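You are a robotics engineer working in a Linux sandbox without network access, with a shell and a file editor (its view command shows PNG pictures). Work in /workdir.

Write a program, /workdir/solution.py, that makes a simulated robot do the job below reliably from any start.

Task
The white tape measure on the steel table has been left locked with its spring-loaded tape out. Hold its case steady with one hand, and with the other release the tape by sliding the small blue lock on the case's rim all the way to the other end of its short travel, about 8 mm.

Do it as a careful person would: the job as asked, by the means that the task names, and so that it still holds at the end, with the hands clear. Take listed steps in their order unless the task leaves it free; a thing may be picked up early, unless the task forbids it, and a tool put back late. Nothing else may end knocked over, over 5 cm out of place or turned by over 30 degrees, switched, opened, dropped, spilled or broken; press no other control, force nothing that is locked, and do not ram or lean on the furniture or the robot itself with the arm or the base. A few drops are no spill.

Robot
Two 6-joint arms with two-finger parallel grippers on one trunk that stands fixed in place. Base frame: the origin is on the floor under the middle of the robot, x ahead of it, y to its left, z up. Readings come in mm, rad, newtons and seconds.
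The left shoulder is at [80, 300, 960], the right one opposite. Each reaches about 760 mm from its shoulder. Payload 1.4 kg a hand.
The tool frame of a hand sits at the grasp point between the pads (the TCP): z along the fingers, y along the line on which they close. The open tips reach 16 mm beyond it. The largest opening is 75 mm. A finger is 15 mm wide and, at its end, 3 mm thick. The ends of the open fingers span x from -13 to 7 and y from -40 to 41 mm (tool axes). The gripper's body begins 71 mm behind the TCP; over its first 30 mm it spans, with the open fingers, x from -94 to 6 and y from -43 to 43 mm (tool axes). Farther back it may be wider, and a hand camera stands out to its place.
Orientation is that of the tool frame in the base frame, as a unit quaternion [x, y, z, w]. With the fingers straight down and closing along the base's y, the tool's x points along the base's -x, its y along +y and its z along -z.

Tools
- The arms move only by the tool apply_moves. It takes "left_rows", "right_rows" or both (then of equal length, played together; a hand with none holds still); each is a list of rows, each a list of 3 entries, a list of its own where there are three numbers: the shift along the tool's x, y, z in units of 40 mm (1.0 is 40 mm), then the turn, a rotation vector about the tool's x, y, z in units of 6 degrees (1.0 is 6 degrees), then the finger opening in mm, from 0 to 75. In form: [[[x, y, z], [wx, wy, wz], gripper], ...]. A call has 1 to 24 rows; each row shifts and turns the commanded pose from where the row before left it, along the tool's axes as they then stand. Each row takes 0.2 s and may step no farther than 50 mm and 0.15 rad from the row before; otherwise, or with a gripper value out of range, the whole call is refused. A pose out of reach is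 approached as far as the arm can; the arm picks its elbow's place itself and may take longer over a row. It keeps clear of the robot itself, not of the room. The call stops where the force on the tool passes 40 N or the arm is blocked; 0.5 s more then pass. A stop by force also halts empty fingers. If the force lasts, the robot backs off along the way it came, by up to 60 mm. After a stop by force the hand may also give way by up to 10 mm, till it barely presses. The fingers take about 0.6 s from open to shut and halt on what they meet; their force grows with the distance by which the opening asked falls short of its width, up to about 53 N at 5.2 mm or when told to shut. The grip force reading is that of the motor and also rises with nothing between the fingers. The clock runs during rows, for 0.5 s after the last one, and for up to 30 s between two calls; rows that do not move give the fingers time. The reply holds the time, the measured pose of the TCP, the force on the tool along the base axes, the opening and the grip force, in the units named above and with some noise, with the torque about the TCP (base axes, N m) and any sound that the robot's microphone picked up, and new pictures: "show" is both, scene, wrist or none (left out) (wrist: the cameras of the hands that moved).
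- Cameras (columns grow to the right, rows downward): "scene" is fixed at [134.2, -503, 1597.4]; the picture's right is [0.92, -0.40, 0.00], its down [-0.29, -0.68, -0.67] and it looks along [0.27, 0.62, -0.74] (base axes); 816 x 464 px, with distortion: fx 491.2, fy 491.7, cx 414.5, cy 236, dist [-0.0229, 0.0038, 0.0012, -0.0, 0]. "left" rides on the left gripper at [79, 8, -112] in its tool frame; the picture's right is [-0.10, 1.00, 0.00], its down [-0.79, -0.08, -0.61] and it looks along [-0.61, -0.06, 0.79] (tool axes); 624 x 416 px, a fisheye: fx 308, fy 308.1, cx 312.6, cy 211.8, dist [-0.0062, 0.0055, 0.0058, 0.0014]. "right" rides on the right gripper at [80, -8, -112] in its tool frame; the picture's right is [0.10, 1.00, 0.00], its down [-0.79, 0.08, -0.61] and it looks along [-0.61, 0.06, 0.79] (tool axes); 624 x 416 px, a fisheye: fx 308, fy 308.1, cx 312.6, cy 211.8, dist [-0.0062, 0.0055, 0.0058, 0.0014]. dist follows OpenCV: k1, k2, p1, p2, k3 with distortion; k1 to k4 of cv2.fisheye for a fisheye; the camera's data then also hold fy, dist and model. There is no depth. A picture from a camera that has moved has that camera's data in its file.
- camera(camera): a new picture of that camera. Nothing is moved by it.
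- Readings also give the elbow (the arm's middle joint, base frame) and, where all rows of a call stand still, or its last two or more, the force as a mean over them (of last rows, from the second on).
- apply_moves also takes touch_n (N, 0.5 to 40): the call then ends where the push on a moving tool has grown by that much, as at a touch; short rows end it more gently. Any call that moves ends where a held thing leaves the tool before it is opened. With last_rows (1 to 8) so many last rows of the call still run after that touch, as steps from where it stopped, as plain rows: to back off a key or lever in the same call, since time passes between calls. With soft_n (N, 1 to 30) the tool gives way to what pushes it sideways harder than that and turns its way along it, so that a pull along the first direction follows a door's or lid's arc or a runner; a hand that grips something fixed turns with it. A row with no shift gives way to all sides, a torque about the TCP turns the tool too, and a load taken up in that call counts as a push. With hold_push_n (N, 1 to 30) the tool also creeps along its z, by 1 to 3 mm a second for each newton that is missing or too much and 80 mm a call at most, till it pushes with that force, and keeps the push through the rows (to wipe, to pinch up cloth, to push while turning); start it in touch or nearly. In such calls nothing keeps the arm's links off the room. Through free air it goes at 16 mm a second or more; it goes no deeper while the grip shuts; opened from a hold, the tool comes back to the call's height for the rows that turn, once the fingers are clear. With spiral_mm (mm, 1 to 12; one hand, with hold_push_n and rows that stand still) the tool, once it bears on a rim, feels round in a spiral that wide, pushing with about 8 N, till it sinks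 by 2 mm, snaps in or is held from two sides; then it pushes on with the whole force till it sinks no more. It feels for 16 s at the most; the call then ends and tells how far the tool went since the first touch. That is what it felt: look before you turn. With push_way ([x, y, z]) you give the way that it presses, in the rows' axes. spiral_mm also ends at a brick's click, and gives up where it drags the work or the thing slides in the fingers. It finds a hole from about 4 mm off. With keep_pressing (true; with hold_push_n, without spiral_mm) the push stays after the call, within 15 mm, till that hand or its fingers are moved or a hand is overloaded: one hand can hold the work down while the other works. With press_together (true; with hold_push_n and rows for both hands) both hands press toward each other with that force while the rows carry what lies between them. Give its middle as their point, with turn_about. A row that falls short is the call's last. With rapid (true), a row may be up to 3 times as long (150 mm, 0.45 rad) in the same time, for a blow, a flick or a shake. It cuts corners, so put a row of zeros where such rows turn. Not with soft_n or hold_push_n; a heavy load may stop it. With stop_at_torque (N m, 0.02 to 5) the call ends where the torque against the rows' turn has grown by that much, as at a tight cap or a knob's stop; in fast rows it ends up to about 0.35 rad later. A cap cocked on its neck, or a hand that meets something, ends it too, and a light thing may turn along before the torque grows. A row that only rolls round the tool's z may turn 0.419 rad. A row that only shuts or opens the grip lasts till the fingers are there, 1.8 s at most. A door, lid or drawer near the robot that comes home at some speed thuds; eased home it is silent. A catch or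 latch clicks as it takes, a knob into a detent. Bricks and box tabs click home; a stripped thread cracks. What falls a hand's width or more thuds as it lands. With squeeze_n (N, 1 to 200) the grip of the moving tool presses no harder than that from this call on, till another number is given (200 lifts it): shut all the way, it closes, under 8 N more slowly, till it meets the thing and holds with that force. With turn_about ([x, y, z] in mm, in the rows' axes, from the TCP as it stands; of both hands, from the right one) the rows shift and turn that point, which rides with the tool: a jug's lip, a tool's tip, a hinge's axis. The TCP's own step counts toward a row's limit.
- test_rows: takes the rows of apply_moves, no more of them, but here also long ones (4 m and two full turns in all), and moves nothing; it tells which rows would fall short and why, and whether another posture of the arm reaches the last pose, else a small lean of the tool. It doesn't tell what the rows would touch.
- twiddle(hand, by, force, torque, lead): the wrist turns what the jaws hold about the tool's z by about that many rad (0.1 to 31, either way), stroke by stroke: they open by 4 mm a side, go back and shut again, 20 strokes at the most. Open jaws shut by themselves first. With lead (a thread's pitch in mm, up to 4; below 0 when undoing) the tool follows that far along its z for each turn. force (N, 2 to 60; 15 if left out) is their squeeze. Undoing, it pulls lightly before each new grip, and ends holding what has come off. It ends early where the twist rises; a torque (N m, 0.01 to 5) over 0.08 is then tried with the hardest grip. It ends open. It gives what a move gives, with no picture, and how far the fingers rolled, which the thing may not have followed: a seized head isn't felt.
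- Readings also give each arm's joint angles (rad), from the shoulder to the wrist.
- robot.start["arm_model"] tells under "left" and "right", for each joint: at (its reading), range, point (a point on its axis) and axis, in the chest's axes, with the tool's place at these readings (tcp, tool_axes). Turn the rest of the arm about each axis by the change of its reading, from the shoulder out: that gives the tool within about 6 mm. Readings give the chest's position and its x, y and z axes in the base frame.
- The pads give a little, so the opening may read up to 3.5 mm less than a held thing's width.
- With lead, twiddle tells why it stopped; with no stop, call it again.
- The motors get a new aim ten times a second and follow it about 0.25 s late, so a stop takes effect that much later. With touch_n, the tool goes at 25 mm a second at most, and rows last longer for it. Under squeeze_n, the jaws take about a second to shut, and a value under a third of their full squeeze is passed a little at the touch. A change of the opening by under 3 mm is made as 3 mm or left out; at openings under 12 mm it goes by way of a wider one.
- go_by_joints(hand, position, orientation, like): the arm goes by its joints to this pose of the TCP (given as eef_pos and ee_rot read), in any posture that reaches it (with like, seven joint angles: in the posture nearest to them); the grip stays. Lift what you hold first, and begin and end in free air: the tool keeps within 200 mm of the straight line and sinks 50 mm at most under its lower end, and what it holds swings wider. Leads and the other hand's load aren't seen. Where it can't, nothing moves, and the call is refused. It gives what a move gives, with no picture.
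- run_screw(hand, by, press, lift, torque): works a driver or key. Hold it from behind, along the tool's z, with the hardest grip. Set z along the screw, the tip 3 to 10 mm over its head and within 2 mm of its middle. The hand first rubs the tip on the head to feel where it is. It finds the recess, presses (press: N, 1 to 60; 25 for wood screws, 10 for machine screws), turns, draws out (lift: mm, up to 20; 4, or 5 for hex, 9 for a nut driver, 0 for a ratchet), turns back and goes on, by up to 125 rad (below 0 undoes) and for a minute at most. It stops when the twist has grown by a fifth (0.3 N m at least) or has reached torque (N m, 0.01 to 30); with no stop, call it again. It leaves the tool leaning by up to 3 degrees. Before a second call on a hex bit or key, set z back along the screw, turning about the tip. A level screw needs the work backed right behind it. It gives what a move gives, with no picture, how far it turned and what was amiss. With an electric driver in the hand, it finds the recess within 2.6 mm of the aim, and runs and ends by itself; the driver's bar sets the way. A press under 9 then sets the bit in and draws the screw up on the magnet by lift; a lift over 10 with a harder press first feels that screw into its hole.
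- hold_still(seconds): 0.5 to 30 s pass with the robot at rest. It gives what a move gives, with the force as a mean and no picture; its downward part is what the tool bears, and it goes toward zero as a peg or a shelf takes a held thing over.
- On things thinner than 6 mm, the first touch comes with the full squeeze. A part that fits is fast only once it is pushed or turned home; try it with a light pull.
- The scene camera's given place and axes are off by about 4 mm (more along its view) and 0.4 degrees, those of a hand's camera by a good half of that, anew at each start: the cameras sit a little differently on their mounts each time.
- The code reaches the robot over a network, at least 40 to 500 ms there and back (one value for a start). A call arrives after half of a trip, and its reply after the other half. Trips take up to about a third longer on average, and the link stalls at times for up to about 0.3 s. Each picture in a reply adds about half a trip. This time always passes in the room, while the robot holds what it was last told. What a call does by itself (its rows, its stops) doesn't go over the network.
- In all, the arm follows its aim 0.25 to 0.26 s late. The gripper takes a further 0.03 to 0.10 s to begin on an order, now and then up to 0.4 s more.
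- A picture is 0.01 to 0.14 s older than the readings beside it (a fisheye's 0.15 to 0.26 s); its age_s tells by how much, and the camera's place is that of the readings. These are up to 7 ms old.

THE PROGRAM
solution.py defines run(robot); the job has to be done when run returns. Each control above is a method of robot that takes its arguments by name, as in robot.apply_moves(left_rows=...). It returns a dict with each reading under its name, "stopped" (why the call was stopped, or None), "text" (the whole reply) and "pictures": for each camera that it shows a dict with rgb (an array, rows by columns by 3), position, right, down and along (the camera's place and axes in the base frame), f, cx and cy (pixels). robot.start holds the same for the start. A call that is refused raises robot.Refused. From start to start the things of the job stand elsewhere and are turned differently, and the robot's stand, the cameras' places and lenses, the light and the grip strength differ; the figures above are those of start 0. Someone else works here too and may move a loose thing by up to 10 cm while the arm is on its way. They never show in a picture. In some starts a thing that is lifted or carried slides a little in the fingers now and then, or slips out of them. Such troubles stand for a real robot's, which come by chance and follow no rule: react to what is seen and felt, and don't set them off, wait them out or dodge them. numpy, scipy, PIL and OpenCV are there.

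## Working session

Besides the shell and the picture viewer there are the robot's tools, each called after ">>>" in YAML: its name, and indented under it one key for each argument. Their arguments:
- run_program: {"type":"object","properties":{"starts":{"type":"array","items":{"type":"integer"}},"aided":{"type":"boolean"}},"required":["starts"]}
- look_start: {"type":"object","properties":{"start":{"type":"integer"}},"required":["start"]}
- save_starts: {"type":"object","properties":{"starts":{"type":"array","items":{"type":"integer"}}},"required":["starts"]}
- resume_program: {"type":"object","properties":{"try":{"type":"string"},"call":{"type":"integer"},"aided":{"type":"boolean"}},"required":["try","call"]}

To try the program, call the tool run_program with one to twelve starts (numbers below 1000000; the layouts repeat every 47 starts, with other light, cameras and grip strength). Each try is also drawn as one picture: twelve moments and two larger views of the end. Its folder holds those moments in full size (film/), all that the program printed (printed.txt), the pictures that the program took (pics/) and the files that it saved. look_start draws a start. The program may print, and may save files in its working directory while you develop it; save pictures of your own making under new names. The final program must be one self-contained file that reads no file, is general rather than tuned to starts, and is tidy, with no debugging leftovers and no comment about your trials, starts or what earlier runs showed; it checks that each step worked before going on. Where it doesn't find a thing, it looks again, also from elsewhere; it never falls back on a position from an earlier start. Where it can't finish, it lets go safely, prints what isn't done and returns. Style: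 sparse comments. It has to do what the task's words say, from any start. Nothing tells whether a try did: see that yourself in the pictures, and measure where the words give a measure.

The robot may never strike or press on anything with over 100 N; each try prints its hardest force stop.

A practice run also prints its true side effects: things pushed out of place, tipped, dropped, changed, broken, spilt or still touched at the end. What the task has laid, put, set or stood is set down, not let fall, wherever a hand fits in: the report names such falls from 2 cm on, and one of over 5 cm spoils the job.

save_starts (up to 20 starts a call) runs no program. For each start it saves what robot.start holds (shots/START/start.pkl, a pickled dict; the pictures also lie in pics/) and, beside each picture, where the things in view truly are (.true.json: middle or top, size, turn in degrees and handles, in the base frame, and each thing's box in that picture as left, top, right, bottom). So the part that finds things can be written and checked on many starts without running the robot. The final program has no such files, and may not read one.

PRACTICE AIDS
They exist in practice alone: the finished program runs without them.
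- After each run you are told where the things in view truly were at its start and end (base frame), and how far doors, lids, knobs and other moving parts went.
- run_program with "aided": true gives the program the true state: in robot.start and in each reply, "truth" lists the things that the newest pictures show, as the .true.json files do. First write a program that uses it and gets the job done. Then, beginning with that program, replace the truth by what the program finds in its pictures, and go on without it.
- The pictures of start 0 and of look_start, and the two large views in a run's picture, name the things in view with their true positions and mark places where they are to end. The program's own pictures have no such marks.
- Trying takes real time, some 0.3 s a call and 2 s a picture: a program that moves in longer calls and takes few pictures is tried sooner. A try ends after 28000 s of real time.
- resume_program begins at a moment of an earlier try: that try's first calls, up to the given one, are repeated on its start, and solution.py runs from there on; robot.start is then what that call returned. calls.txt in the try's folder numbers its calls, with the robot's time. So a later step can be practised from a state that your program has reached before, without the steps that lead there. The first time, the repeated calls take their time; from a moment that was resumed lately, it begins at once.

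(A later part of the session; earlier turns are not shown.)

```bash
cd /workdir && ls && cat mk.sh && wc -l src/* && cat src/a_geo.py src/b_vis.py
```

```text
ba.py
base.py
ctl.py
dev.py
e1.py
e2.py
e3.py
e4.py
edges.py
kin.py
lay.pkl
lg.sh
log.txt
mk.sh
mont.py
ov.py
pics
plan.py
pp.pkl
runs
scenefits.pkl
sheet.py
shots
show.py
solution.py
sph.py
src
src_v1
src_v2
src_v3
src_v4
start0
summ.py
t1.py
t10.py
t11.py
t12.py
t13.py
t14.py
t15.py
t16.py
t17.py
t18.py
t19.py
t2.py
t20.py
t21.py
t22.py
t23.py
t24.py
t25.py
t3.py
t4.py
t5.py
t6.py
t7.py
t8.py
t9.py
tips.py
view
vis.py
wristfits.pkl
x1.py
x2.py
x3.py
x4.py
#!/bin/bash
cd /workdir; if [ "$1" = final ]; then cat src/[a-e]_*.py > solution.py; else cat src/[a-e]_*.py dev.py > solution.py; fi; python3 -c "import solution"
  183 src/a_geo.py
  240 src/b_vis.py
  231 src/c_plan.py
  142 src/d_arm.py
  266 src/e_job.py
 1062 total
"""Release a tape measure: one hand presses the case to the table, the other slides its lock.

Case axes: x along the tape, y toward the lock, z up, from the middle of the case.
"""
from contextlib import suppress
from types import SimpleNamespace

import cv2
import numpy as np
from scipy.spatial.transform import Rotation as Rot

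UP = np.array([0, 0, 1.])
TABLE_Z = 865.


class Setback(Exception):
    """A step did not work out; the hands let go and the job is begun again."""


class Unreachable(Setback):
    """A move was left out because the arm can't make it."""


def unit(v):
    v = np.asarray(v, float)
    return v / np.linalg.norm(v, axis=-1, keepdims=True)


def rotz(angle):
    return Rot.from_euler('z', angle).as_matrix()


def yaw_of(R):
    return np.arctan2(R[1, 0], R[0, 0])


def angle_between(A, B):
    return np.arccos(np.clip(((A * B).sum((-1, -2)) - 1) / 2, -1, 1))


def grid(*axes):
    return np.stack(np.meshgrid(*axes, indexing='ij'), -1).reshape(-1, len(axes))


def directions(azimuths, elevations):
    a, e = np.radians(grid(azimuths, elevations)).T
    return np.c_[np.cos(a) * np.cos(e), np.sin(a) * np.cos(e), np.sin(e)]


# Arms

SIDE = {'left': -1, 'right': 1}
JOINT_LOW = np.array([-2.583, -1.536, .035, -1.536, .035, -2.059])
JOINT_HIGH = np.array([3.019, 2.059, 3.054, 1.536, 3.107, 2.059])
STIFFNESS = np.array([80, 80, 80, 10, 10, 10.])  # N m / rad
FRICTION_LAG = np.array([.003, .012, .008, .006, .005, .003])  # rad
OFFSET, UPPER, FORE, WRIST, ELBOW_KINK = 20., 264., 252.24, 74., .2402
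TOOL = np.array([44, 0, 166.3])
TIP = np.array([0, 0, 16.])
CAMERA = np.array([80, 0, -112.])


def shoulder(hand):
    return np.array([60, -300. * SIDE[hand], 960])


def inverse(hand, p, R):
    """Joint angles, and the reach to spare, for one or many tool poses."""
    p, R, s = np.atleast_2d(p), R.reshape(-1, 3, 3), SIDE[hand]
    c = p - R @ TOOL - shoulder(hand)
    azimuth = np.arctan2(c[:, 1], c[:, 0])
    R = rotz(-azimuth[:, None]) @ R
    pitch = (np.arctan2(R[:, 0, 2], R[:, 2, 2]) + np.pi / 2) % (2 * np.pi) - np.pi / 2
    yaw = -np.arcsin(np.clip(R[:, 1, 2], -1, 1))
    roll = np.arctan2(R[:, 1, 0], R[:, 1, 1])
    out = np.hypot(c[:, 0], c[:, 1]) - WRIST * np.sin(pitch) - OFFSET
    high = c[:, 2] - WRIST * np.cos(pitch)
    span = np.hypot(out, high)
    bend = np.arccos(np.clip((span ** 2 - UPPER ** 2 - FORE ** 2) / (2 * UPPER * FORE), -1, 1))
    lean = np.arctan2(out, high) - np.arctan2(FORE * np.sin(bend), UPPER + FORE * np.cos(bend))
    elbow = bend + ELBOW_KINK
    q = np.c_[s * azimuth, lean, elbow, pitch - lean - elbow, np.pi / 2 + s * yaw, s * roll]
    return q, UPPER + FORE - span


def links(hand, q):
    """Elbow, wrist, the hand's root and the tool's axes."""
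    s = SIDE[hand]
    out = np.c_[np.cos(s * q[:, 0]), np.sin(s * q[:, 0]), 0 * q[:, 0]]
    pitch = q[:, 1:4].sum(1)

    def along(angle):
        return out * np.sin(angle)[:, None] + UP * np.cos(angle)[:, None]

    elbow = shoulder(hand) + OFFSET * out + UPPER * along(q[:, 1])
    wrist = elbow + FORE * along(q[:, 1] + q[:, 2] - ELBOW_KINK)
    R = Rot.from_euler('ZY', np.c_[s * q[:, 0], pitch]) * Rot.from_euler('XZ', s * (q[:, 4:] - [np.pi / 2, 0]))
    return elbow, wrist, wrist + WRIST * along(pitch), along(pitch - np.pi / 2), R.as_matrix()


def forward(hand, q):
    _, _, root, _, R = links(hand, np.atleast_2d(q))
    return root + R @ TOOL, R


def joint_room(q):
    return np.minimum(q - JOINT_LOW, JOINT_HIGH - q).min(-1)


def raised(hand, q, height):
    """The same posture swung up at the shoulder, which is always within reach."""
    q = np.array(np.atleast_2d(q))
    q[:, 1] -= height / (np.linalg.norm((forward(hand, q)[0] - shoulder(hand))[:, :2], axis=1) - OFFSET)
    return q


def give(hand, q, point, force):
    """How far each joint has to aim past q for a point of the tool to bear with this force."""
    def work(q):
        p, R = forward(hand, q)
        return ((p + (R * point[..., None, :]).sum(-1)) * force).sum(1)

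    return np.stack([work(q + d) - work(q) for d in 1e-5 * np.eye(6)], 1) / 1e-2 / STIFFNESS


def most_give(force):
    """How far the command may lie from the tool, at a force this strong, before the arm counts as blocked."""
    return np.where(force > 11.5, 94., 77.)


def bearable(hand, q, point, force):
    """How many times this force the arm can bring to bear."""
    moved = np.linalg.norm(forward(hand, q + give(hand, q, point, force))[0] - forward(hand, q)[0], axis=1)
    return most_give(most_give(np.inf) / moved * np.linalg.norm(force)) / moved


def finger_corners(near, far, opening=0.):
    """Corners of the two fingers between two distances from their tips: finger, corner, xyz."""
    corners = np.array([(x, y, 16 - d) for d in (near, far) for x in (7.5, -6 - .91 * d)
                        for y in (0, 3 + .178 * d + .25 * max(d - 30, 0))])
    corners = corners + np.multiply.outer(opening / 2, [[0, 1, 0]])
    return np.stack([corners * [1, -1, 1], corners], -3)


def body_balls(hand, q, opening):
    """Balls that cover the fingers (the first 16), the hand with its camera and the forearm."""
    fingers = ((0, 0, 10, 7), (-6, 0, -4, 13), (-7, 4, -24, 15), (-27, 4, -22, 14),
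               (-7, 9, -46, 17), (-34, 9, -44, 17), (-60, 9, -50, 17), (-82, 9, -54, 16))
    balls = [(x, s * (opening / 2 + y), z, r) for s in (-1, 1) for x, y, z, r in fingers]
    balls += [(x, y, -78, 27) for x in (-74, -44, -14) for y in (-23, 23)]
    balls += [(-44, 0, -112, 36), (-44, 0, -160, 38), (88, 0, -122, 26)] + [(x, 0, -124, 13) for x in (10, 35, 60)]
    balls = np.array(balls, float)
    elbow, wrist, root, ahead, R = links(hand, np.atleast_2d(q))
    arm = [root + 62 * ahead, (root + wrist) / 2] + [wrist + (elbow - wrist) * t for t in np.linspace(0, 1, 6)]
    on_hand = root[:, None] + np.einsum('nij,kj->nki', R, balls[:, :3] + TOOL)
    return np.concatenate([on_hand, np.stack(arm, 1)], 1), np.r_[balls[:, 3], [42] * len(arm)]


def gap(a, b):
    (A, ra), (B, rb) = a, b
    square = (A * A).sum(-1)[..., :, None] + (B * B).sum(-1)[..., None, :] - 2 * A @ B.swapaxes(-1, -2)
    return (np.sqrt(np.maximum(square, 0)) - ra[:, None] - rb).min((-1, -2))


# The tape measure

HALF = np.array([40.1, 38.05, 20.])
CORNERS = (((1, 1), 28.7), ((-1, 1), 19.2), ((-1, -1), 19.2), ((1, -1), 6.2))
FILLET = 4.
GYRATION = 30.
TAPE, TAPE_EXIT = np.array([[0, -32, -12], [140, -28, 12]]), np.array([40, -30, 0])
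LABEL = np.array([23., 11.])
LOCK_AT, LOCK_HALF, TRAVEL = np.array([14., 42., 0.]), np.array([12., 3., 8.]), 8.


def case_extent(n):
    level = np.hypot(n[:, 0], n[:, 1])
    rim = np.max([n[:, :2] @ (sign * (HALF[:2] - r)) + (r - FILLET) * level for sign, r in CORNERS], 0)
    return rim + (HALF[2] - FILLET) * abs(n[:, 2]) + FILLET


def lock_extent(n):
    return n @ LOCK_AT + abs(n) @ (LOCK_HALF - 1) + 1


# Seeing

class View:
    """A picture with its camera's place and axes in the base frame."""

    def __init__(self, picture):
        self.lens = picture
        self.rgb = picture['rgb'].astype(np.float32)
        self.eye = np.array(picture['position'], float)
        u, _, v = np.linalg.svd(np.c_[picture['right'], picture['down'], picture['along']])
        self.axes = u @ v
        self.hidden = np.zeros(self.rgb.shape[:2], np.uint8)

    def hide(self, corners):
        outline = cv2.convexHull(self.pixel(corners).round().astype(np.int32))
        cv2.fillConvexPoly(self.hidden, outline, 1)
        cv2.polylines(self.hidden, [outline], True, 1, 4)

    def pixel(self, points):
        x, y, z = np.moveaxis((points - self.eye) @ self.axes, -1, 0)
        lens, k = self.lens, self.lens['dist']
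        if lens['model'] == 'fisheye':
            r = np.hypot(x, y) + 1e-9
            t = np.arctan2(r, z)
            s = t * np.polyval([*k[3::-1], 1], t * t) / r
            u, v = x * s, y * s
        else:
            x, y = x / np.maximum(z, 1), y / np.maximum(z, 1)
            r2 = np.minimum(x * x + y * y, 3)
            s = np.polyval([k[4], k[1], k[0], 1], r2)
            u = x * s + 2 * k[2] * x * y + k[3] * (r2 + 2 * x * x)
            v = y * s + 2 * k[3] * x * y + k[2] * (r2 + 2 * y * y)
        return np.stack([u * lens['f'] + lens['cx'], v * lens['fy'] + lens['cy']], -1)

    def across(self, points, tangents, sides):
        """Pixels of edge points, the edges' direction there and their normals toward the given sides."""
        uv = self.pixel(points)
        along = unit(self.pixel(points + .3 * tangents) - uv)
        normal = along[:, ::-1] * [-1, 1]
        return uv, along, normal * np.sign(((self.pixel(points + .3 * sides) - uv) * normal).sum(1))[:, None]


def sample(image, uv):
    uv = np.clip(uv, -9, 9999).astype(np.float32)
    return cv2.remap(image, uv[..., 0], uv[..., 1], cv2.INTER_CUBIC)


def open_finger_edges(opening):
    rows = []
    for s in (-1, 1):
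        y = s * (opening / 2 + .285)
        rows += [(6.3, y + s * (2.72 + .178 * d), 16 - d, 0, s * .178, -1, 0, s, 0) for d in np.linspace(1.5, 26, 14)]
        rows += [(-6 - .91 * d, y + s * .033 * d, 16 - d, -.91, 0, -1, 0, -s, 0) for d in np.linspace(2, 26, 14)]
        rows += [(x, y, 16, 1, 0, 0, 0, -s, 0) for x in np.linspace(-4, 4.3, 5)]
        rows += [(6.3, y + s * t, 16, 0, 1, 0, 0, 0, 1) for t in (.95, 1.35, 1.75)]
    return np.split(np.array(rows), 3, axis=1)


def mount_error(view, p, R, opening):
    """How far a hand's camera sits from its stated place, found from the open fingers, and how surely."""
    points, tangents, sides = (v @ R.T for v in open_finger_edges(opening))
    points = points + p
    grey = cv2.GaussianBlur(view.rgb.mean(2), (0, 0), .7)
    normal = view.across(points, tangents, sides)[2]
    shifts = grid(np.arange(-8, 8.1, .5), np.arange(-8, 8.1, .5), np.arange(-10, 10.1, 1)) @ view.axes.T
    uv = view.pixel(points - shifts[:, None])
    step = np.log((sample(grey, uv + normal) + 15) / (sample(grey, uv - normal) + 15))
    shift = shifts[np.clip(np.maximum(step, -.4 * step), 0, .25).mean(1).argmax()]
    s = np.arange(-2.5, 2.51, .25)
    for _ in range(3):
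        uv = view.pixel(points - shift)
        profile = sample(grey, uv[:, None] + normal[:, None] * s[:, None])
        slope = abs(profile[:, 4:] - profile[:, :-4])
        peak = np.maximum(slope - .6 * slope.max(1, keepdims=True), 0)
        offset = peak @ s[2:-2] / (peak.sum(1) + 1e-6)
        good = (slope.argmax(1) % (len(s) - 5) > 0) & (slope.max(1) > 3)
        J = np.stack([((view.pixel(points - shift - .01 * e) - uv) * normal).sum(1) / .01 for e in np.eye(3)], 1)
        weight = good / (1 + (offset / .6) ** 2) ** 2
        shift = shift + np.linalg.solve(J.T @ (J * weight[:, None]) + .01 * np.eye(3), J.T @ (weight * offset))
    return R.T @ shift, (good & (abs(offset) < .7)).mean()


def rim_points():
    points, normals = [], []
    middles = [sign * (HALF[:2] - r) for sign, r in CORNERS]
    for i, (on_corner, on_side) in enumerate(((16, 10), (12, 11), (12, 18), (3, 14))):
        j = (i + 1) % 4
        a = (i + np.r_[(np.arange(on_corner) + .5) / on_corner, np.ones(on_side)]) * np.pi / 2
        t = np.r_[np.zeros(on_corner), (np.arange(on_side) + .5) / on_side][:, None]
        n = np.c_[np.cos(a), np.sin(a)]
        points.append((middles[i] + CORNERS[i][1] * n) * (1 - t) + (middles[j] + CORNERS[j][1] * n) * t)
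        normals.append(n)
    return (np.pad(np.vstack(v), ((0, 0), (0, 1))) for v in (points, normals))


RIM, RIM_NORMAL = rim_points()
WHITE_POINTS = grid(np.linspace(-28, 28, 9), (-28, -22, -16, 17, 22, 27), [HALF[2]])
ON_LABEL, ON_OUTLINE, ON_BAND = range(3)


def case_edges(eye):
    """Edge points seen from eye, their tangents, the way to their darker side, their kind and if they show."""
    parts = []
    for out, count in (((1, 0), 10), ((-1, 0), 10), ((0, 1), 20), ((0, -1), 20)):
        label, out = np.r_[LABEL, 0], np.array([*out, 0.])
        along = np.cross(UP, out)
        points = HALF[2] * UP + out * label + np.linspace(-1, 1, count)[:, None] * along * (label - 1.5)
        parts.append((points, along + 0 * points, -out + 0 * points, [ON_LABEL] * count, [True] * count))
    along = np.cross(UP, RIM_NORMAL)
    core = RIM - (FILLET + .5) * RIM_NORMAL + (HALF[2] - FILLET) * UP
    sight = unit(eye - core)
    facing = (sight * RIM_NORMAL).sum(1)
    out = unit(RIM_NORMAL * sight[:, 2:] - UP * facing[:, None])
    parts.append((core + FILLET * out, along, out, [ON_OUTLINE] * len(RIM), facing < -.05))
    for height, inset, least in ((9.2, .9, .1), (-7.75, .25, .2)):
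        points = RIM + height * UP - inset * RIM_NORMAL
        facing = (unit(eye - points) * RIM_NORMAL).sum(1)
        parts.append((points, along, -np.sign(height) * UP + 0 * points, [ON_BAND] * len(RIM), facing > least))
    return [np.concatenate(x) for x in zip(*parts)]


def placed_edges(view, p, R):
    points, tangents, sides, kind, shows = case_edges(R.T @ (view.eye - p))
    return p + points @ R.T, tangents @ R.T, sides @ R.T, kind, shows


def trace_edges(view, p, R, reach):
    """Where the case's edges lie in the picture, within reach pixels of where this pose puts them."""
    points, tangents, sides, kind, shows = placed_edges(view, p, R)
    uv, along, normal = view.across(points, tangents, sides)
    s = np.arange(-reach - 3, reach + 3.01, .5)
    line = uv[:, None] + normal[:, None] * s[:, None]
    profile = sum(sample(view.rgb, line + k * along[:, None]) for k in (-1, 0, 1)) / 3
    white = np.percentile(sample(view.rgb, view.pixel(p + WHITE_POINTS @ R.T)[None])[0], 80, axis=0) + 1
    profile = np.maximum(profile / white, .01)
    level = (profile * np.array([[1, 0, 0], [1 / 3] * 3, [0, 0, 1]])[kind][:, None]).sum(-1)
    drop, s = (level[:, :-2] - level[:, 2:])[:, 5:-5], s[6:-6]
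    light, dark = profile[:, 2:-10], profile[:, 10:-2]
    tint = dark[..., 2] / dark[..., 0]
    plain = abs(np.log(light[..., 2] / light[..., 0])) < .25
    fitting = np.choose(kind[:, None], [plain & (light.min(-1) > .35) & (tint > 1.25),
                                        plain & (light.min(-1) > .45),
                                        (tint < .87) & (dark.mean(-1) < .75)])
    score = np.where(fitting, drop, 0) * (1 - .3 * (s / (reach + 1)) ** 2)
    row, i = np.arange(len(uv)), np.clip(score.argmax(1), 1, len(s) - 2)
    a, b, c = drop[row, i - 1], drop[row, i], drop[row, i + 1]
    offset = s[i] + .5 * np.clip(.5 * (a - c) / np.minimum(a - 2 * b + c, -1e-6), -1, 1)
    found = uv + normal * offset[:, None]
    shows = shows & (uv > 3).all(1) & (uv < np.array(view.rgb.shape[1::-1]) - 4).all(1)
    shows &= ~sample(view.hidden, np.stack([uv, found])).any(0)
    return found, normal, kind, shows & (score[row, i] > .03) & (b >= a) & (b >= c)


def fit_case(view, guess, expected, doubt, reaches=(8, 6, 4, 3, 2, 2)):
    """Refine a guess of the case's pose on its edges.

    doubt tells how far its axes may be off the expected ones (degrees about each) and its height off the guess (mm).
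    """
    p, R, glow = guess.p, guess.R, .2

    def moved(x):
        return p + R @ x[3:6], R @ Rot.from_rotvec(x[:3]).as_matrix()

    def misfit(x):
        p1, R1 = moved(x)
        edge = ((uv - view.pixel(placed_edges(view, p1, R1)[0])) * normal).sum(1) - (glow + x[6]) * (kind != ON_BAND)
        off = np.r_[Rot.from_matrix(expected.T @ R1).as_rotvec(degrees=True), p1[2] - guess.p[2]]
        return np.r_[edge[good], off / doubt, (glow + x[6] - .2) / .4]

    for reach in reaches:
        uv, normal, kind, good = trace_edges(view, p, R, reach)
        if good.sum() < 20:
            return SimpleNamespace(p=p, R=R, edges=0, label=0)
        x, steps = np.zeros(7), np.array([1e-4] * 3 + [1e-2] * 4)
        error = misfit(x)
        J = np.stack([(misfit(d) - error) / h for d, h in zip(np.diag(steps), steps)], 1)
        for scale in np.maximum(.35 * reach * np.array([2, 2, 2, 1, 1, 1, 1, 1]), .5):
            rest = (error + J @ x)[:-5]
            weight = np.r_[np.where(kind[good] == ON_LABEL, 4, 2) / (1 + (rest / scale) ** 2) ** 2, np.ones(5)]
            x = -np.linalg.solve(J.T @ (J * weight[:, None]) + 1e-6 * np.eye(7), J.T @ (weight * error))
        (p, R), glow = moved(x), glow + x[6]
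    matched = kind[good][abs(misfit(np.zeros(7))[:-5]) < .9]
    return SimpleNamespace(p=p, R=R, edges=len(matched), label=int((matched == ON_LABEL).sum()))


def search_case(view, p, R, half, turns, count=1):
    """Likely poses within half mm of this one in the plane of its top, turned by one of turns."""
    mm, border = 1.5, 40
    axis = np.arange(-half - border * mm, half + border * mm, mm)
    plane = grid(axis, axis, [HALF[2]]).reshape(len(axis), len(axis), 3)
    red = cv2.GaussianBlur(sample(view.rgb[..., 0], view.pixel(p + plane @ R.T)), (0, 0), 1.)
    slopes = np.array([cv2.Sobel(red, cv2.CV_32F, 0, 1), cv2.Sobel(red, cv2.CV_32F, 1, 0)]) / 8
    slopes /= np.sqrt((slopes ** 2).sum(0) + (.06 * red + 3) ** 2)
    points, _, sides, kind, _ = case_edges(1e4 * UP)
    weight = np.array([1.5, 1, 0])[kind]
    scores = np.zeros((len(turns), *red.shape), np.float32)
    for score, turn in zip(scores, turns):
        cells = tuple(np.round(points @ rotz(turn).T / mm).astype(int).T[:2] + border)
        for slope, side in zip(slopes, rotz(turn) @ sides.T):
            kernel = np.zeros((2 * border + 1,) * 2, np.float32)
            np.add.at(kernel, cells, -side * weight / weight.sum())
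            score += cv2.filter2D(slope, -1, kernel)
    scores, plane = scores[:, border:-border, border:-border], plane[border:-border, border:-border] * [1, 1, 0]
    found = []
    for _ in range(count):
        k, i, j = np.unravel_index(scores.argmax(), scores.shape)
        found.append(SimpleNamespace(p=p + R @ plane[i, j], R=R @ rotz(turns[k]), score=scores[k, i, j]))
        scores[:, max(i - 8, 0):i + 9, max(j - 8, 0):j + 9] = -1
    return found


def lock_left(view, case):
    """How many mm the lock still has to go, or None where the picture doesn't show it well."""
    eye = case.R.T @ (view.eye - case.p)
    around = LOCK_AT - [TRAVEL / 2, 0, 0]
    across = unit(np.cross(eye - around, [1, 0, 0]))
    points = around + grid(np.arange(-26, 26.1, .5), np.arange(-12, 12.1, .5)) @ [unit(np.cross(across, eye - around)), across]
    colour = sample(view.rgb, view.pixel(case.p + points @ case.R.T)[None])[0].clip(0) + 8
    tint = np.log(colour[:, 2] / colour[:, 0])

    def entry(normals, extents):
        slope = (points - eye) @ normals.T
        t = (extents - normals @ eye) / np.where(slope == 0, 1e-9, slope)
        first, last = np.where(slope < 0, t, 0).max(1), np.where(slope < 0, np.inf, t).min(1)
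        return np.where(first < last, first, np.inf)

    normals = directions(np.arange(0, 360, 15), (-90, 0, 30, 60, 90))
    on_case = entry(normals, case_extent(normals))
    normals, lefts = unit(grid(*[(-1, 0, 1)] * 3)[np.arange(27) != 13]), np.arange(-4, 12.1, .25)
    covers = np.array([entry(normals, lock_extent(normals) + (left - TRAVEL) * normals[:, 0] - .2) < on_case for left in lefts])
    always, ever = covers[abs(lefts - TRAVEL / 2) <= TRAVEL / 2].all(0), covers.any(0)
    if always.sum() < 80 or ever.sum() < 1.35 * covers.sum(1).max():
        return None
    plain, full = np.percentile(tint[~ever], 85), np.median(tint[always])
    blue = np.clip((tint - plain) / max(full - plain, .01), 0, 1)
    best = (covers @ (2 * blue - 1)).argmax()
    if full - plain > .1 and blue[covers[best] & ~always].mean() > .55 and blue[ever & ~covers[best]].mean() < .15:
        return lefts[best]
```

```bash
cd /workdir && cat src/c_plan.py src/d_arm.py
```

```text
# Where the hands go

HOVER = 70.
LINK_MARGIN = 25.
PRESS = 26.
BRACE = .33  # the holding hand's push against the sliding one, for each newton it presses
AHEAD, OUT = np.eye(3)[:2]
PLAY = 5.  # mm between each open finger and the lock
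OFF_WALL = .8  # mm between the fingers and the case's wall
NUDGE, STAND_OFF = 36., 12.
MIDDLE = np.array([480, 60, TABLE_Z + HALF[2]])


def first_touch(Rs, normal):
    """The corner of the shut finger tips that meets a face first, and how far it is ahead of the fingers behind it."""
    corners = finger_corners(0, 30)
    tips, behind = np.vstack(corners[:, :4]), np.vstack(corners[:, 4:])
    heights = normal @ Rs @ tips.T
    return tips[heights.argmin(1)], (normal @ Rs @ behind.T).min(1) - heights.min(1)


def wrist_turns(hand, case, step):
    """Tool orientations that the wrist can take at the case, in case axes."""
    toward = case.p - shoulder(hand)
    pitch, yaw, roll = np.radians(grid(np.arange(100, 191, step), np.arange(-72, 73, 1.5 * step),
                                       np.arange(-108, 109, 2 * step))).T
    turns = Rot.from_euler('YXZ', np.c_[pitch, yaw, roll]).as_matrix()
    return case.R.T @ rotz(np.arctan2(toward[1], toward[0])) @ turns


def within_joints(hand, case, Rs):
    return Rs[joint_room(inverse(hand, case.p, case.R @ Rs)[0]) > -.25]


def short(value, least, ample):
    return np.where(value < least, np.inf, (np.maximum(ample - value, 0) / (ample - least)) ** 2)


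def rate_postures(hand, case, p, R, opening):
    """Cost of tool poses in case axes by reach, room over the table and the camera's view."""
    q, spare = inverse(hand, case.p + p @ case.R.T, case.R @ R)
    centres, radii = body_balls(hand, q, opening)
    local = (centres[:, 16:] - case.p) @ case.R
    room = [np.linalg.norm(local - np.clip(local, *box), axis=-1) for box in ((-HALF, HALF), TAPE)]
    room = (np.min([centres[:, 16:, 2] - case.p[2] + HALF[2], *room], 0) - radii[16:]).min(1)
    view = np.degrees(np.arcsin(unit(p + R @ CAMERA - HALF[2] * UP)[:, 2]))
    return q, short(spare, 4, 40) + short(spare, 4, 14) + short(joint_room(q), .06, .35) + short(room, 10, 40) + short(view, 8, 45)


def best_of(count, cost, **fields):
    keep = np.argsort(cost)[:count]
    keep = keep[np.isfinite(cost[keep])]
    return dict(cost=cost[keep], **{name: np.asarray(value)[keep] for name, value in fields.items()})


def lock_overlap(p, Rs):
    """How deep within both pads lies a part of the lock that they can hold by.

    That is an edge or an end; the top or bottom will do for the pad that goes ahead, as the grip then squeezes the lock on.
    """
    spots = grid(np.linspace(-1, 1, 5), [1], np.linspace(-1, 1, 5))
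    u, v, w = np.moveaxis((LOCK_AT + LOCK_HALF * spots - p[:, None]) @ Rs - TIP, -1, 0)
    inside = np.min([-w, 7.5 - u, (u + 6 - .91 * w) / 1.35, w + 26], 0)
    overlaps = []
    for s in (-1, 1):
        toward = s * Rs[:, None, :, 1]
        flat = np.trunc(spots) * toward > .78
        holds = flat[..., 0] | flat[..., 2] & (toward[..., 0] < 0) | (s * v == (s * v).max(1, keepdims=True))
        overlaps.append(np.where(holds, inside, -9).max(1))
    return np.min(overlaps, 0)


def slide_poses(hand, case):
    """Poses with the lock between the open fingers and their edges close to the case's wall."""
    z = np.tile(directions(np.arange(-200, 21, 4), np.arange(-86, -13, 3)), (2, 1))
    y = unit(np.cross(z, OUT)) * np.repeat([1, -1], len(z) // 2)[:, None]
    Rs = within_joints(hand, case, np.stack([np.cross(y, z), y, z], -1))
    down, closing = unit(Rs[:, :, 2] * [1, 0, 1]), Rs[:, :, 1] * np.where(Rs[:, 2:, 1] < 0, -1, 1)
    opening = 2 * (lock_extent(closing) - closing @ LOCK_AT + PLAY)
    parts = [finger_corners(d, d + 30, opening).reshape(len(Rs), -1, 3) @ Rs.swapaxes(1, 2) for d in (0, 30)]
    normals = directions(np.arange(60, 121, 5), np.arange(-8, 89, 4))
    apart = [case_extent(normals) + TRAVEL * np.maximum(normals[:, 0], 0) - (part @ normals.T).min(1) for part in parts]
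    lowest = np.min([part[..., 2].min(1) for part in parts], 0)
    found = []
    for depth in np.arange(-4, 16, 1.5):
        p = (LOCK_AT + depth * down - Rs @ TIP) * [1, 0, 1]
        lift = np.clip((1 - p[:, 2] - lowest - HALF[2]) / (closing[:, 2] + .01), 0, PLAY)
        p += lift[:, None] * closing
        p[:, 1] = np.max([((a + OFF_WALL - p @ normals.T) / normals[:, 1]).min(1) for a in apart], 0)
        overlap = lock_overlap(p, Rs)
        q, cost = rate_postures(hand, case, p, Rs, 0)
        spare = inverse(hand, case.p + (p - (TRAVEL + 5) * AHEAD) @ case.R.T, case.R @ Rs)[1]
        cost += 3 * short(overlap, 1.5, 6.5) + short(lock_overlap(p - 4 * down, Rs), -2.5, 6.5) + 2 * short(spare, 2, 25)
        cost += short(PLAY - lift, 2, PLAY) + np.clip(5 - p[:, 2] - lowest - HALF[2], 0, 4) / 10
        found.append((cost, p, q, overlap, lift))
    cost, p, q, overlap, lift = (np.array(x) for x in zip(*found))
    pick = cost.argmin(0), np.arange(len(Rs))
    return best_of(250, cost[pick], p=p[pick], R=Rs, q=q[pick], opening=opening, overlap=overlap[pick], lift=lift[pick])


def hold_poses(hand, case):
    """Poses with both finger tips, or else the shut fingers, on the case's top; near the lock they hold it best."""
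    heading, tilt = np.radians(grid(np.arange(0, 360, 10), np.arange(-30, 43, 6))).T
    level = Rot.from_euler('ZY', np.c_[heading, np.pi - tilt]).as_matrix()
    found = []
    for Rs, opening in ((level, 40.), (wrist_turns(hand, case, 9), 0.)):
        Rs = within_joints(hand, case, Rs[first_touch(Rs, UP)[1] > 2])
        foot = first_touch(Rs, UP)[0] * [1, opening == 0, 1]
        spread = opening / 2 * abs(Rs[:, :, 1] @ RIM_NORMAL.T)
        for x, y in grid((-20, -8, 4, 16), (-18, -6, 6, 18)):
            point = np.tile([x, y, HALF[2]], (len(Rs), 1))
            p = point - (Rs * foot[:, None]).sum(-1)
            q, cost = rate_postures(hand, case, p, Rs, opening)
            press = np.minimum(PRESS, bearable(hand, q, foot, case.R @ (BRACE * AHEAD - UP)))
            firmness = press * 52 / (58 - y) * (1.3 if opening else 1)
            inset = (case_extent(RIM_NORMAL) - point @ RIM_NORMAL.T - spread).min(1)
            cost += 5 * short(firmness, 0, 28) + short(inset, 10, 20) + ((x + 8) / 45) ** 2 + (1 + Rs[:, 2, 2]) ** 2
            found.append(best_of(35, cost, p=p, R=Rs, q=q, foot=foot, press=press, point=point, opening=np.full(len(Rs), opening)))
    return {name: np.concatenate([f[name] for f in found]) for name in found[0]}


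def balls_on_case(hand, q, opening, case):
    centres, radii = body_balls(hand, q, opening)
    return ((centres - case.p) @ case.R).astype(np.float32), radii + LINK_MARGIN * (radii > 40)


def best_pair(holder, holds, slider, slides, cases):
    """The cheapest holding and sliding poses that leave each other room, with their cost."""
    best = np.inf, None, None
    if not len(holds['cost']):
        return best
    centres, radii = balls_on_case(holder, holds['q'], 0, cases[holder])
    for opening in set(holds['opening']) - {0}:
        these = holds['opening'] == opening
        centres[these] = balls_on_case(holder, holds['q'][these], opening, cases[holder])[0]
    for i in np.argsort(slides['cost']):
        if slides['cost'][i] + holds['cost'].min() > best[0]:
            break
        q = slides['q'][i]
        loaded = q + give(slider, q, TIP, -8 * cases[slider].R[:, 0])
        way_in = np.vstack([raised(slider, q, h) for h in (0, 30, HOVER)] + [loaded])
        moving = balls_on_case(slider, way_in, slides['opening'][i], cases[slider])[0]
        shifts = TRAVEL * AHEAD, 20 * slides['R'][i, :, 2] - 4 * OUT
        room = np.min([gap((c, radii), (centres, radii)) for c in (*moving[:3], *(moving[0] - s for s in shifts))]
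                      + [gap((moving[3, radii > 35], radii[radii > 35]), (centres, radii)) + 10], 0)
        cost = slides['cost'][i] + holds['cost'] + np.where(room < 4, np.inf, 2 * (np.maximum(35 - room, 0) / 30) ** 2)
        j = cost.argmin()
        if cost[j] < best[0]:
            best = (cost[j], SimpleNamespace(hand=holder, room=room[j], **{k: v[j] for k, v in holds.items()}),
                    SimpleNamespace(hand=slider, **{k: v[i] for k, v in slides.items()}))
    return best


def unlike(poses, hand, liked, shunned=()):
    """Add a cost for turning away from a liked pose and for being near one that failed."""
    if liked and liked.hand == hand:
        poses['cost'] += np.minimum(angle_between(poses['R'], liked.R) - .5, 0)
    for pose in shunned:
        poses['cost'] += (pose.hand == hand) * 3 * np.exp(-(angle_between(poses['R'], pose.R) / .3) ** 2)
    return poses


def plan(cases, shunned=(), hold=None, slide=None, held_at=None):
    """The cost of the best holding and sliding poses, and these; cases holds the case's pose as each arm has it.

    Poses like hold and slide are preferred; held_at is the holding arm's posture once it presses.
    """
    pairs = []
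    for holder, slider in (('left', 'right'), ('right', 'left')):
        if held_at is None:
            holds = unlike(hold_poses(holder, cases[holder]), holder, hold)
        elif holder == hold.hand:
            holds = dict(cost=np.zeros(1), q=held_at[None], opening=np.array([hold.opening]))
        else:
            continue
        slides = unlike(slide_poses(slider, cases[slider]), slider, slide, shunned)
        pairs.append(best_pair(holder, holds, slider, slides, cases))
    return min(pairs, key=lambda pair: pair[0])


def nudged(case, spot, normal):
    """Where the case goes when a finger pushes in this spot of its wall."""
    R = rotz(NUDGE * np.cross(normal, spot)[2] / (GYRATION ** 2 + spot @ spot))
    return SimpleNamespace(p=case.p + case.R @ (spot - NUDGE * normal - R @ spot), R=case.R @ R)


def nudge_pose(hand, case, spot, normal):
    Rs = wrist_turns(hand, case, 9)
    foot, lead = first_touch(Rs, normal)
    p = spot - (Rs * foot[:, None]).sum(-1)
    cost = sum(rate_postures(hand, case, p + d * normal, Rs, 0)[1] for d in (STAND_OFF, -NUDGE / 4)) / 2
    cost += short(first_touch(Rs, UP)[1], 2, 12) + short(lead, -4, 6)
    i = cost.argmin()
    return SimpleNamespace(hand=hand, cost=cost[i], p=p[i] + STAND_OFF * normal, R=Rs[i], normal=normal)


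def plan_nudge(cases):
    """The push that brings the case best within reach of both hands, and the cost of the job after it.

    It goes only toward the middle between the arms, where there is more table.
    """
    best, case = (np.inf, None), cases['left']
    for spot, normal in zip(RIM[::3] + 4 * UP, RIM_NORMAL[::3]):
        shift, toward = nudged(case, spot, normal).p - case.p, MIDDLE - case.p
        if min(shift[:2] * np.sign(toward[:2])) < -5 or min(np.linalg.norm(spot - [LOCK_AT, TAPE_EXIT], axis=1)) < 20:
            continue
        pose = min((nudge_pose(hand, cases[hand], spot, normal) for hand in SIDE), key=lambda pose: pose.cost)
        if np.isfinite(pose.cost):
            cost = plan({hand: nudged(cases[hand], spot, normal) for hand in SIDE})[0]
            cost = min(cost, 30 - shift @ unit(toward) / 4) + pose.cost / 3
            best = min(best, (cost, pose), key=lambda option: option[0])
    return best


def lowest_tip(p, R):
    return (p + R @ TIP)[..., 2] - 40 * abs(R[..., 2, 1])


def lookout(hand, case):
    """The cost and the posture of this hand's best view of the lock."""
    Rs = wrist_turns(hand, case, 9)
    sight = Rs @ unit([-.35, 0, .94])
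    found = []
    for distance in (230, 290):
        p = LOCK_AT - distance * sight - Rs @ CAMERA
        q, cost = rate_postures(hand, case, p, Rs, 75)
        cost += 8 * (1 + sight @ [0, .55, .83]) + distance / 300 + np.where(lowest_tip(p, Rs) > HALF[2] + 45, 0, np.inf)
        found.append((cost.min(), q[cost.argmin()]))
    return min(found, key=lambda f: f[0])


# Moving

RUN_UP = np.array([.010, .006, .008, .010, .012, .012])  # rad
SQUEEZE = 11.  # N; a harder grip squeezes the lock out of the finger tips


def near(case, other, mm, degrees):
    return np.linalg.norm(case.p - other.p) < mm and angle_between(case.R, other.R) < np.radians(degrees)


class Arm:
    def __init__(self, robot, hand, both):
        self.robot, self.hand, self.both = robot, hand, both
        self.read(robot.start)
        self.aim, self.opening, self.squeeze = (self.p, self.R), 75., SQUEEZE
        self.sag = np.zeros(6)
        self.home = raised(hand, self.q, 90)[0]
        stated = View(robot.start['pictures'][hand])
        p, R = robot.start[hand + '_eef_pos'], Rot.from_quat(robot.start[hand + '_ee_rot']).as_matrix()
        self.camera_place, self.camera_axes = R.T @ (stated.eye - p), R.T @ stated.axes
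        self.mounts = []
        self.case = None
        self.down = False
        self.mounted(robot.start['pictures'][hand])

    def read(self, reply):
        self.q = np.delete(reply[self.hand + '_joint angles'], 2)
        (self.p,), (self.R,) = forward(self.hand, self.q)
        self.width = reply[self.hand + '_gripper_width']

    def aimed(self):
        return inverse(self.hand, *self.aim)[0][0]

    def rows_to(self, aim, goal, step, ease):
        start = inverse(self.hand, *aim)[0][0]
        ps, Rs = forward(self.hand, np.linspace(start, goal, 21))
        length, turn = np.linalg.norm(np.diff(ps, axis=0), axis=1).max(), angle_between(Rs[1:], Rs[:-1]).max()
        t = np.linspace(1, 0, int(20 * ease * max(length / step, turn / .12)) + ease + 1)[1:, None]
        for p, R in zip(*forward(self.hand, goal + (start - goal) * t ** ease)):
            turn = Rot.from_matrix(aim[1].T @ R).as_rotvec(degrees=True)
            yield [(aim[1].T @ (p - aim[0]) / 40).tolist(), (turn / 6).tolist(), self.opening], (p, R)
            aim = p, R

    def play(self, postures, step=25., still=1, ease=2):
        """Lead the commanded pose through these postures, straight in joint space."""
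        path = [(None, self.aim)]
        postures = np.clip(np.atleast_2d(postures), JOINT_LOW + [.02, .02, .25, .02, .02, .02], JOINT_HIGH - .02)
        for i, goal in enumerate(postures, 1):
            path += self.rows_to(path[-1][1], goal, step, ease if i == len(postures) else 1)
        for i in range(1, len(path), 24 - still):
            rows, aims = zip(*path[i:i + 24 - still])
            rest = [[[0, 0, 0], [0, 0, 0], self.opening]] * still * (aims[-1] is path[-1][1])
            order = {self.hand + '_rows': [*rows, *rest]}
            if 'fall short' in self.robot.test_rows(**order)['text']:
                raise Unreachable(f"the {self.hand} arm can't go where it should")
            reply = self.robot.apply_moves(**order, squeeze_n=self.squeeze)
            self.aim = aims[-1]
            for arm in self.both:
                arm.read(reply)
                if reply['stopped']:
                    arm.aim = arm.p, arm.R
            if reply['stopped'] or 'out of reach' in reply['text']:
                self.aim = self.p, self.R
                raise Setback(f"the {self.hand} arm was held up: {reply['stopped'] or 'out of reach'}")

    def grip(self, opening):
        self.opening = float(opening)
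        self.play(self.aimed(), still=8)

    def move(self, q, via=(), step=25.):
        """Go to a posture in free air, aiming past it by what each joint's friction holds back."""
        way = np.clip((q - (via[-1] if len(via) else self.q)) / .003, -1, 1)
        self.play([*via, q + self.sag + way * FRICTION_LAG], step)

    def settle(self, q, approach):
        """End at a posture by this last stretch (case axes), each joint taking a run-up so that its lag and play repeat."""
        (p,), (R,) = forward(self.hand, q)
        stretch = q - inverse(self.hand, p - self.case.R @ approach, R)[0][0]
        way = np.where(stretch < 0, -1, 1)
        before, lag = q + self.sag - way * np.maximum(abs(stretch), RUN_UP), way * FRICTION_LAG
        self.play([before - lag] * 3 + [before + lag, q + self.sag + lag], 12.)

    def push(self, q, point, force):
        """Bear on a point (tool axes) at posture q through the joints' give; gives the force (case axes) it could."""
        shares = np.linspace(1, 0, 101)
        aims = q + self.sag + shares[:, None] * give(self.hand, q, point, self.case.R @ force)
        lags = np.linalg.norm(forward(self.hand, aims)[0] - self.p, axis=1)
        i = np.argmax(lags < most_give(shares * np.linalg.norm(force)))
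        self.play(aims[i], 12., ease=1)
        return shares[i] * force

    def posture(self, p, R, height=0):
        return raised(self.hand, inverse(self.hand, self.case.p + self.case.R @ p, self.case.R @ R)[0], height)[0]

    def on_case(self, point):
        return self.case.R.T @ (self.p + self.R @ point - self.case.p)

    def mounted(self, picture):
        view = View(picture)
        view.eye, view.axes = self.p + self.R @ self.camera_place, self.R @ self.camera_axes
        if self.width > 73:
            self.mounts.append(mount_error(view, self.p, self.R, self.width))
        surest = max(share for _, share in self.mounts)
        view.eye = view.eye + self.R @ np.median([error for error, share in self.mounts if share > .85 * surest], 0)
        for finger in finger_corners(0, 50, self.width):
            view.hide(self.p + finger @ self.R.T)
        return view

    def view(self):
        return self.mounted(self.robot.camera(camera=self.hand)['pictures'][self.hand])

    def look(self, doubt=12):
        """Find the case within about doubt mm of where it was last seen, else twice as far; gives the lock's way left, if it shows."""
        for doubt in (doubt, 2 * doubt):
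            self.seen = view = self.view()
            turns, levels = np.radians(4 * np.arange(-(doubt // 10), doubt // 10 + 1)), min(doubt // 15, 4)
            guesses = [self.case]
            for height in 15 * np.arange(-levels, levels + 1):
                guesses += search_case(view, self.case.p + height * UP, self.case.R, doubt, turns, 2 if height == 0 else 1)
            fits = [fit_case(view, guess, self.case.R, doubt / np.array([12, 12, 8, 7])) for guess in guesses]
            self.fit = fit = max(fits, key=lambda f: f.edges + f.label)
            clear = fit.edges >= 40 + doubt / 2 and fit.label >= 12 and near(fit, self.case, 1.6 * doubt, doubt / 1.5)
            if clear or fit.edges >= 28 and near(fit, self.case, 6, 3):
                self.case = fit
                return lock_left(view, fit)
        raise Setback("the tape measure isn't where it was")

    def reach(self, p, R, approach, within, height=0):
        """Go to a pose in case axes, or this high over it, and mend the miss by looking; within is in mm along each axis."""
        for _ in range(4):
            q = self.posture(p, R, height)
            self.settle(q, approach)
            self.sag = np.clip(self.sag + np.clip(.6 * (q - self.q), -.008, .008), -.025, .025)
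            self.look()
            (goal,), (axes,) = forward(self.hand, self.posture(p, R, height))
            miss = self.case.R.T @ (goal - self.p + (axes - self.R) @ TIP)
            if np.linalg.norm(miss / within) < 1:
                return
        if np.linalg.norm(miss / np.add(within, 2.5)) > 1:
            raise Setback(f"the {self.hand} hand doesn't settle where it should")
```

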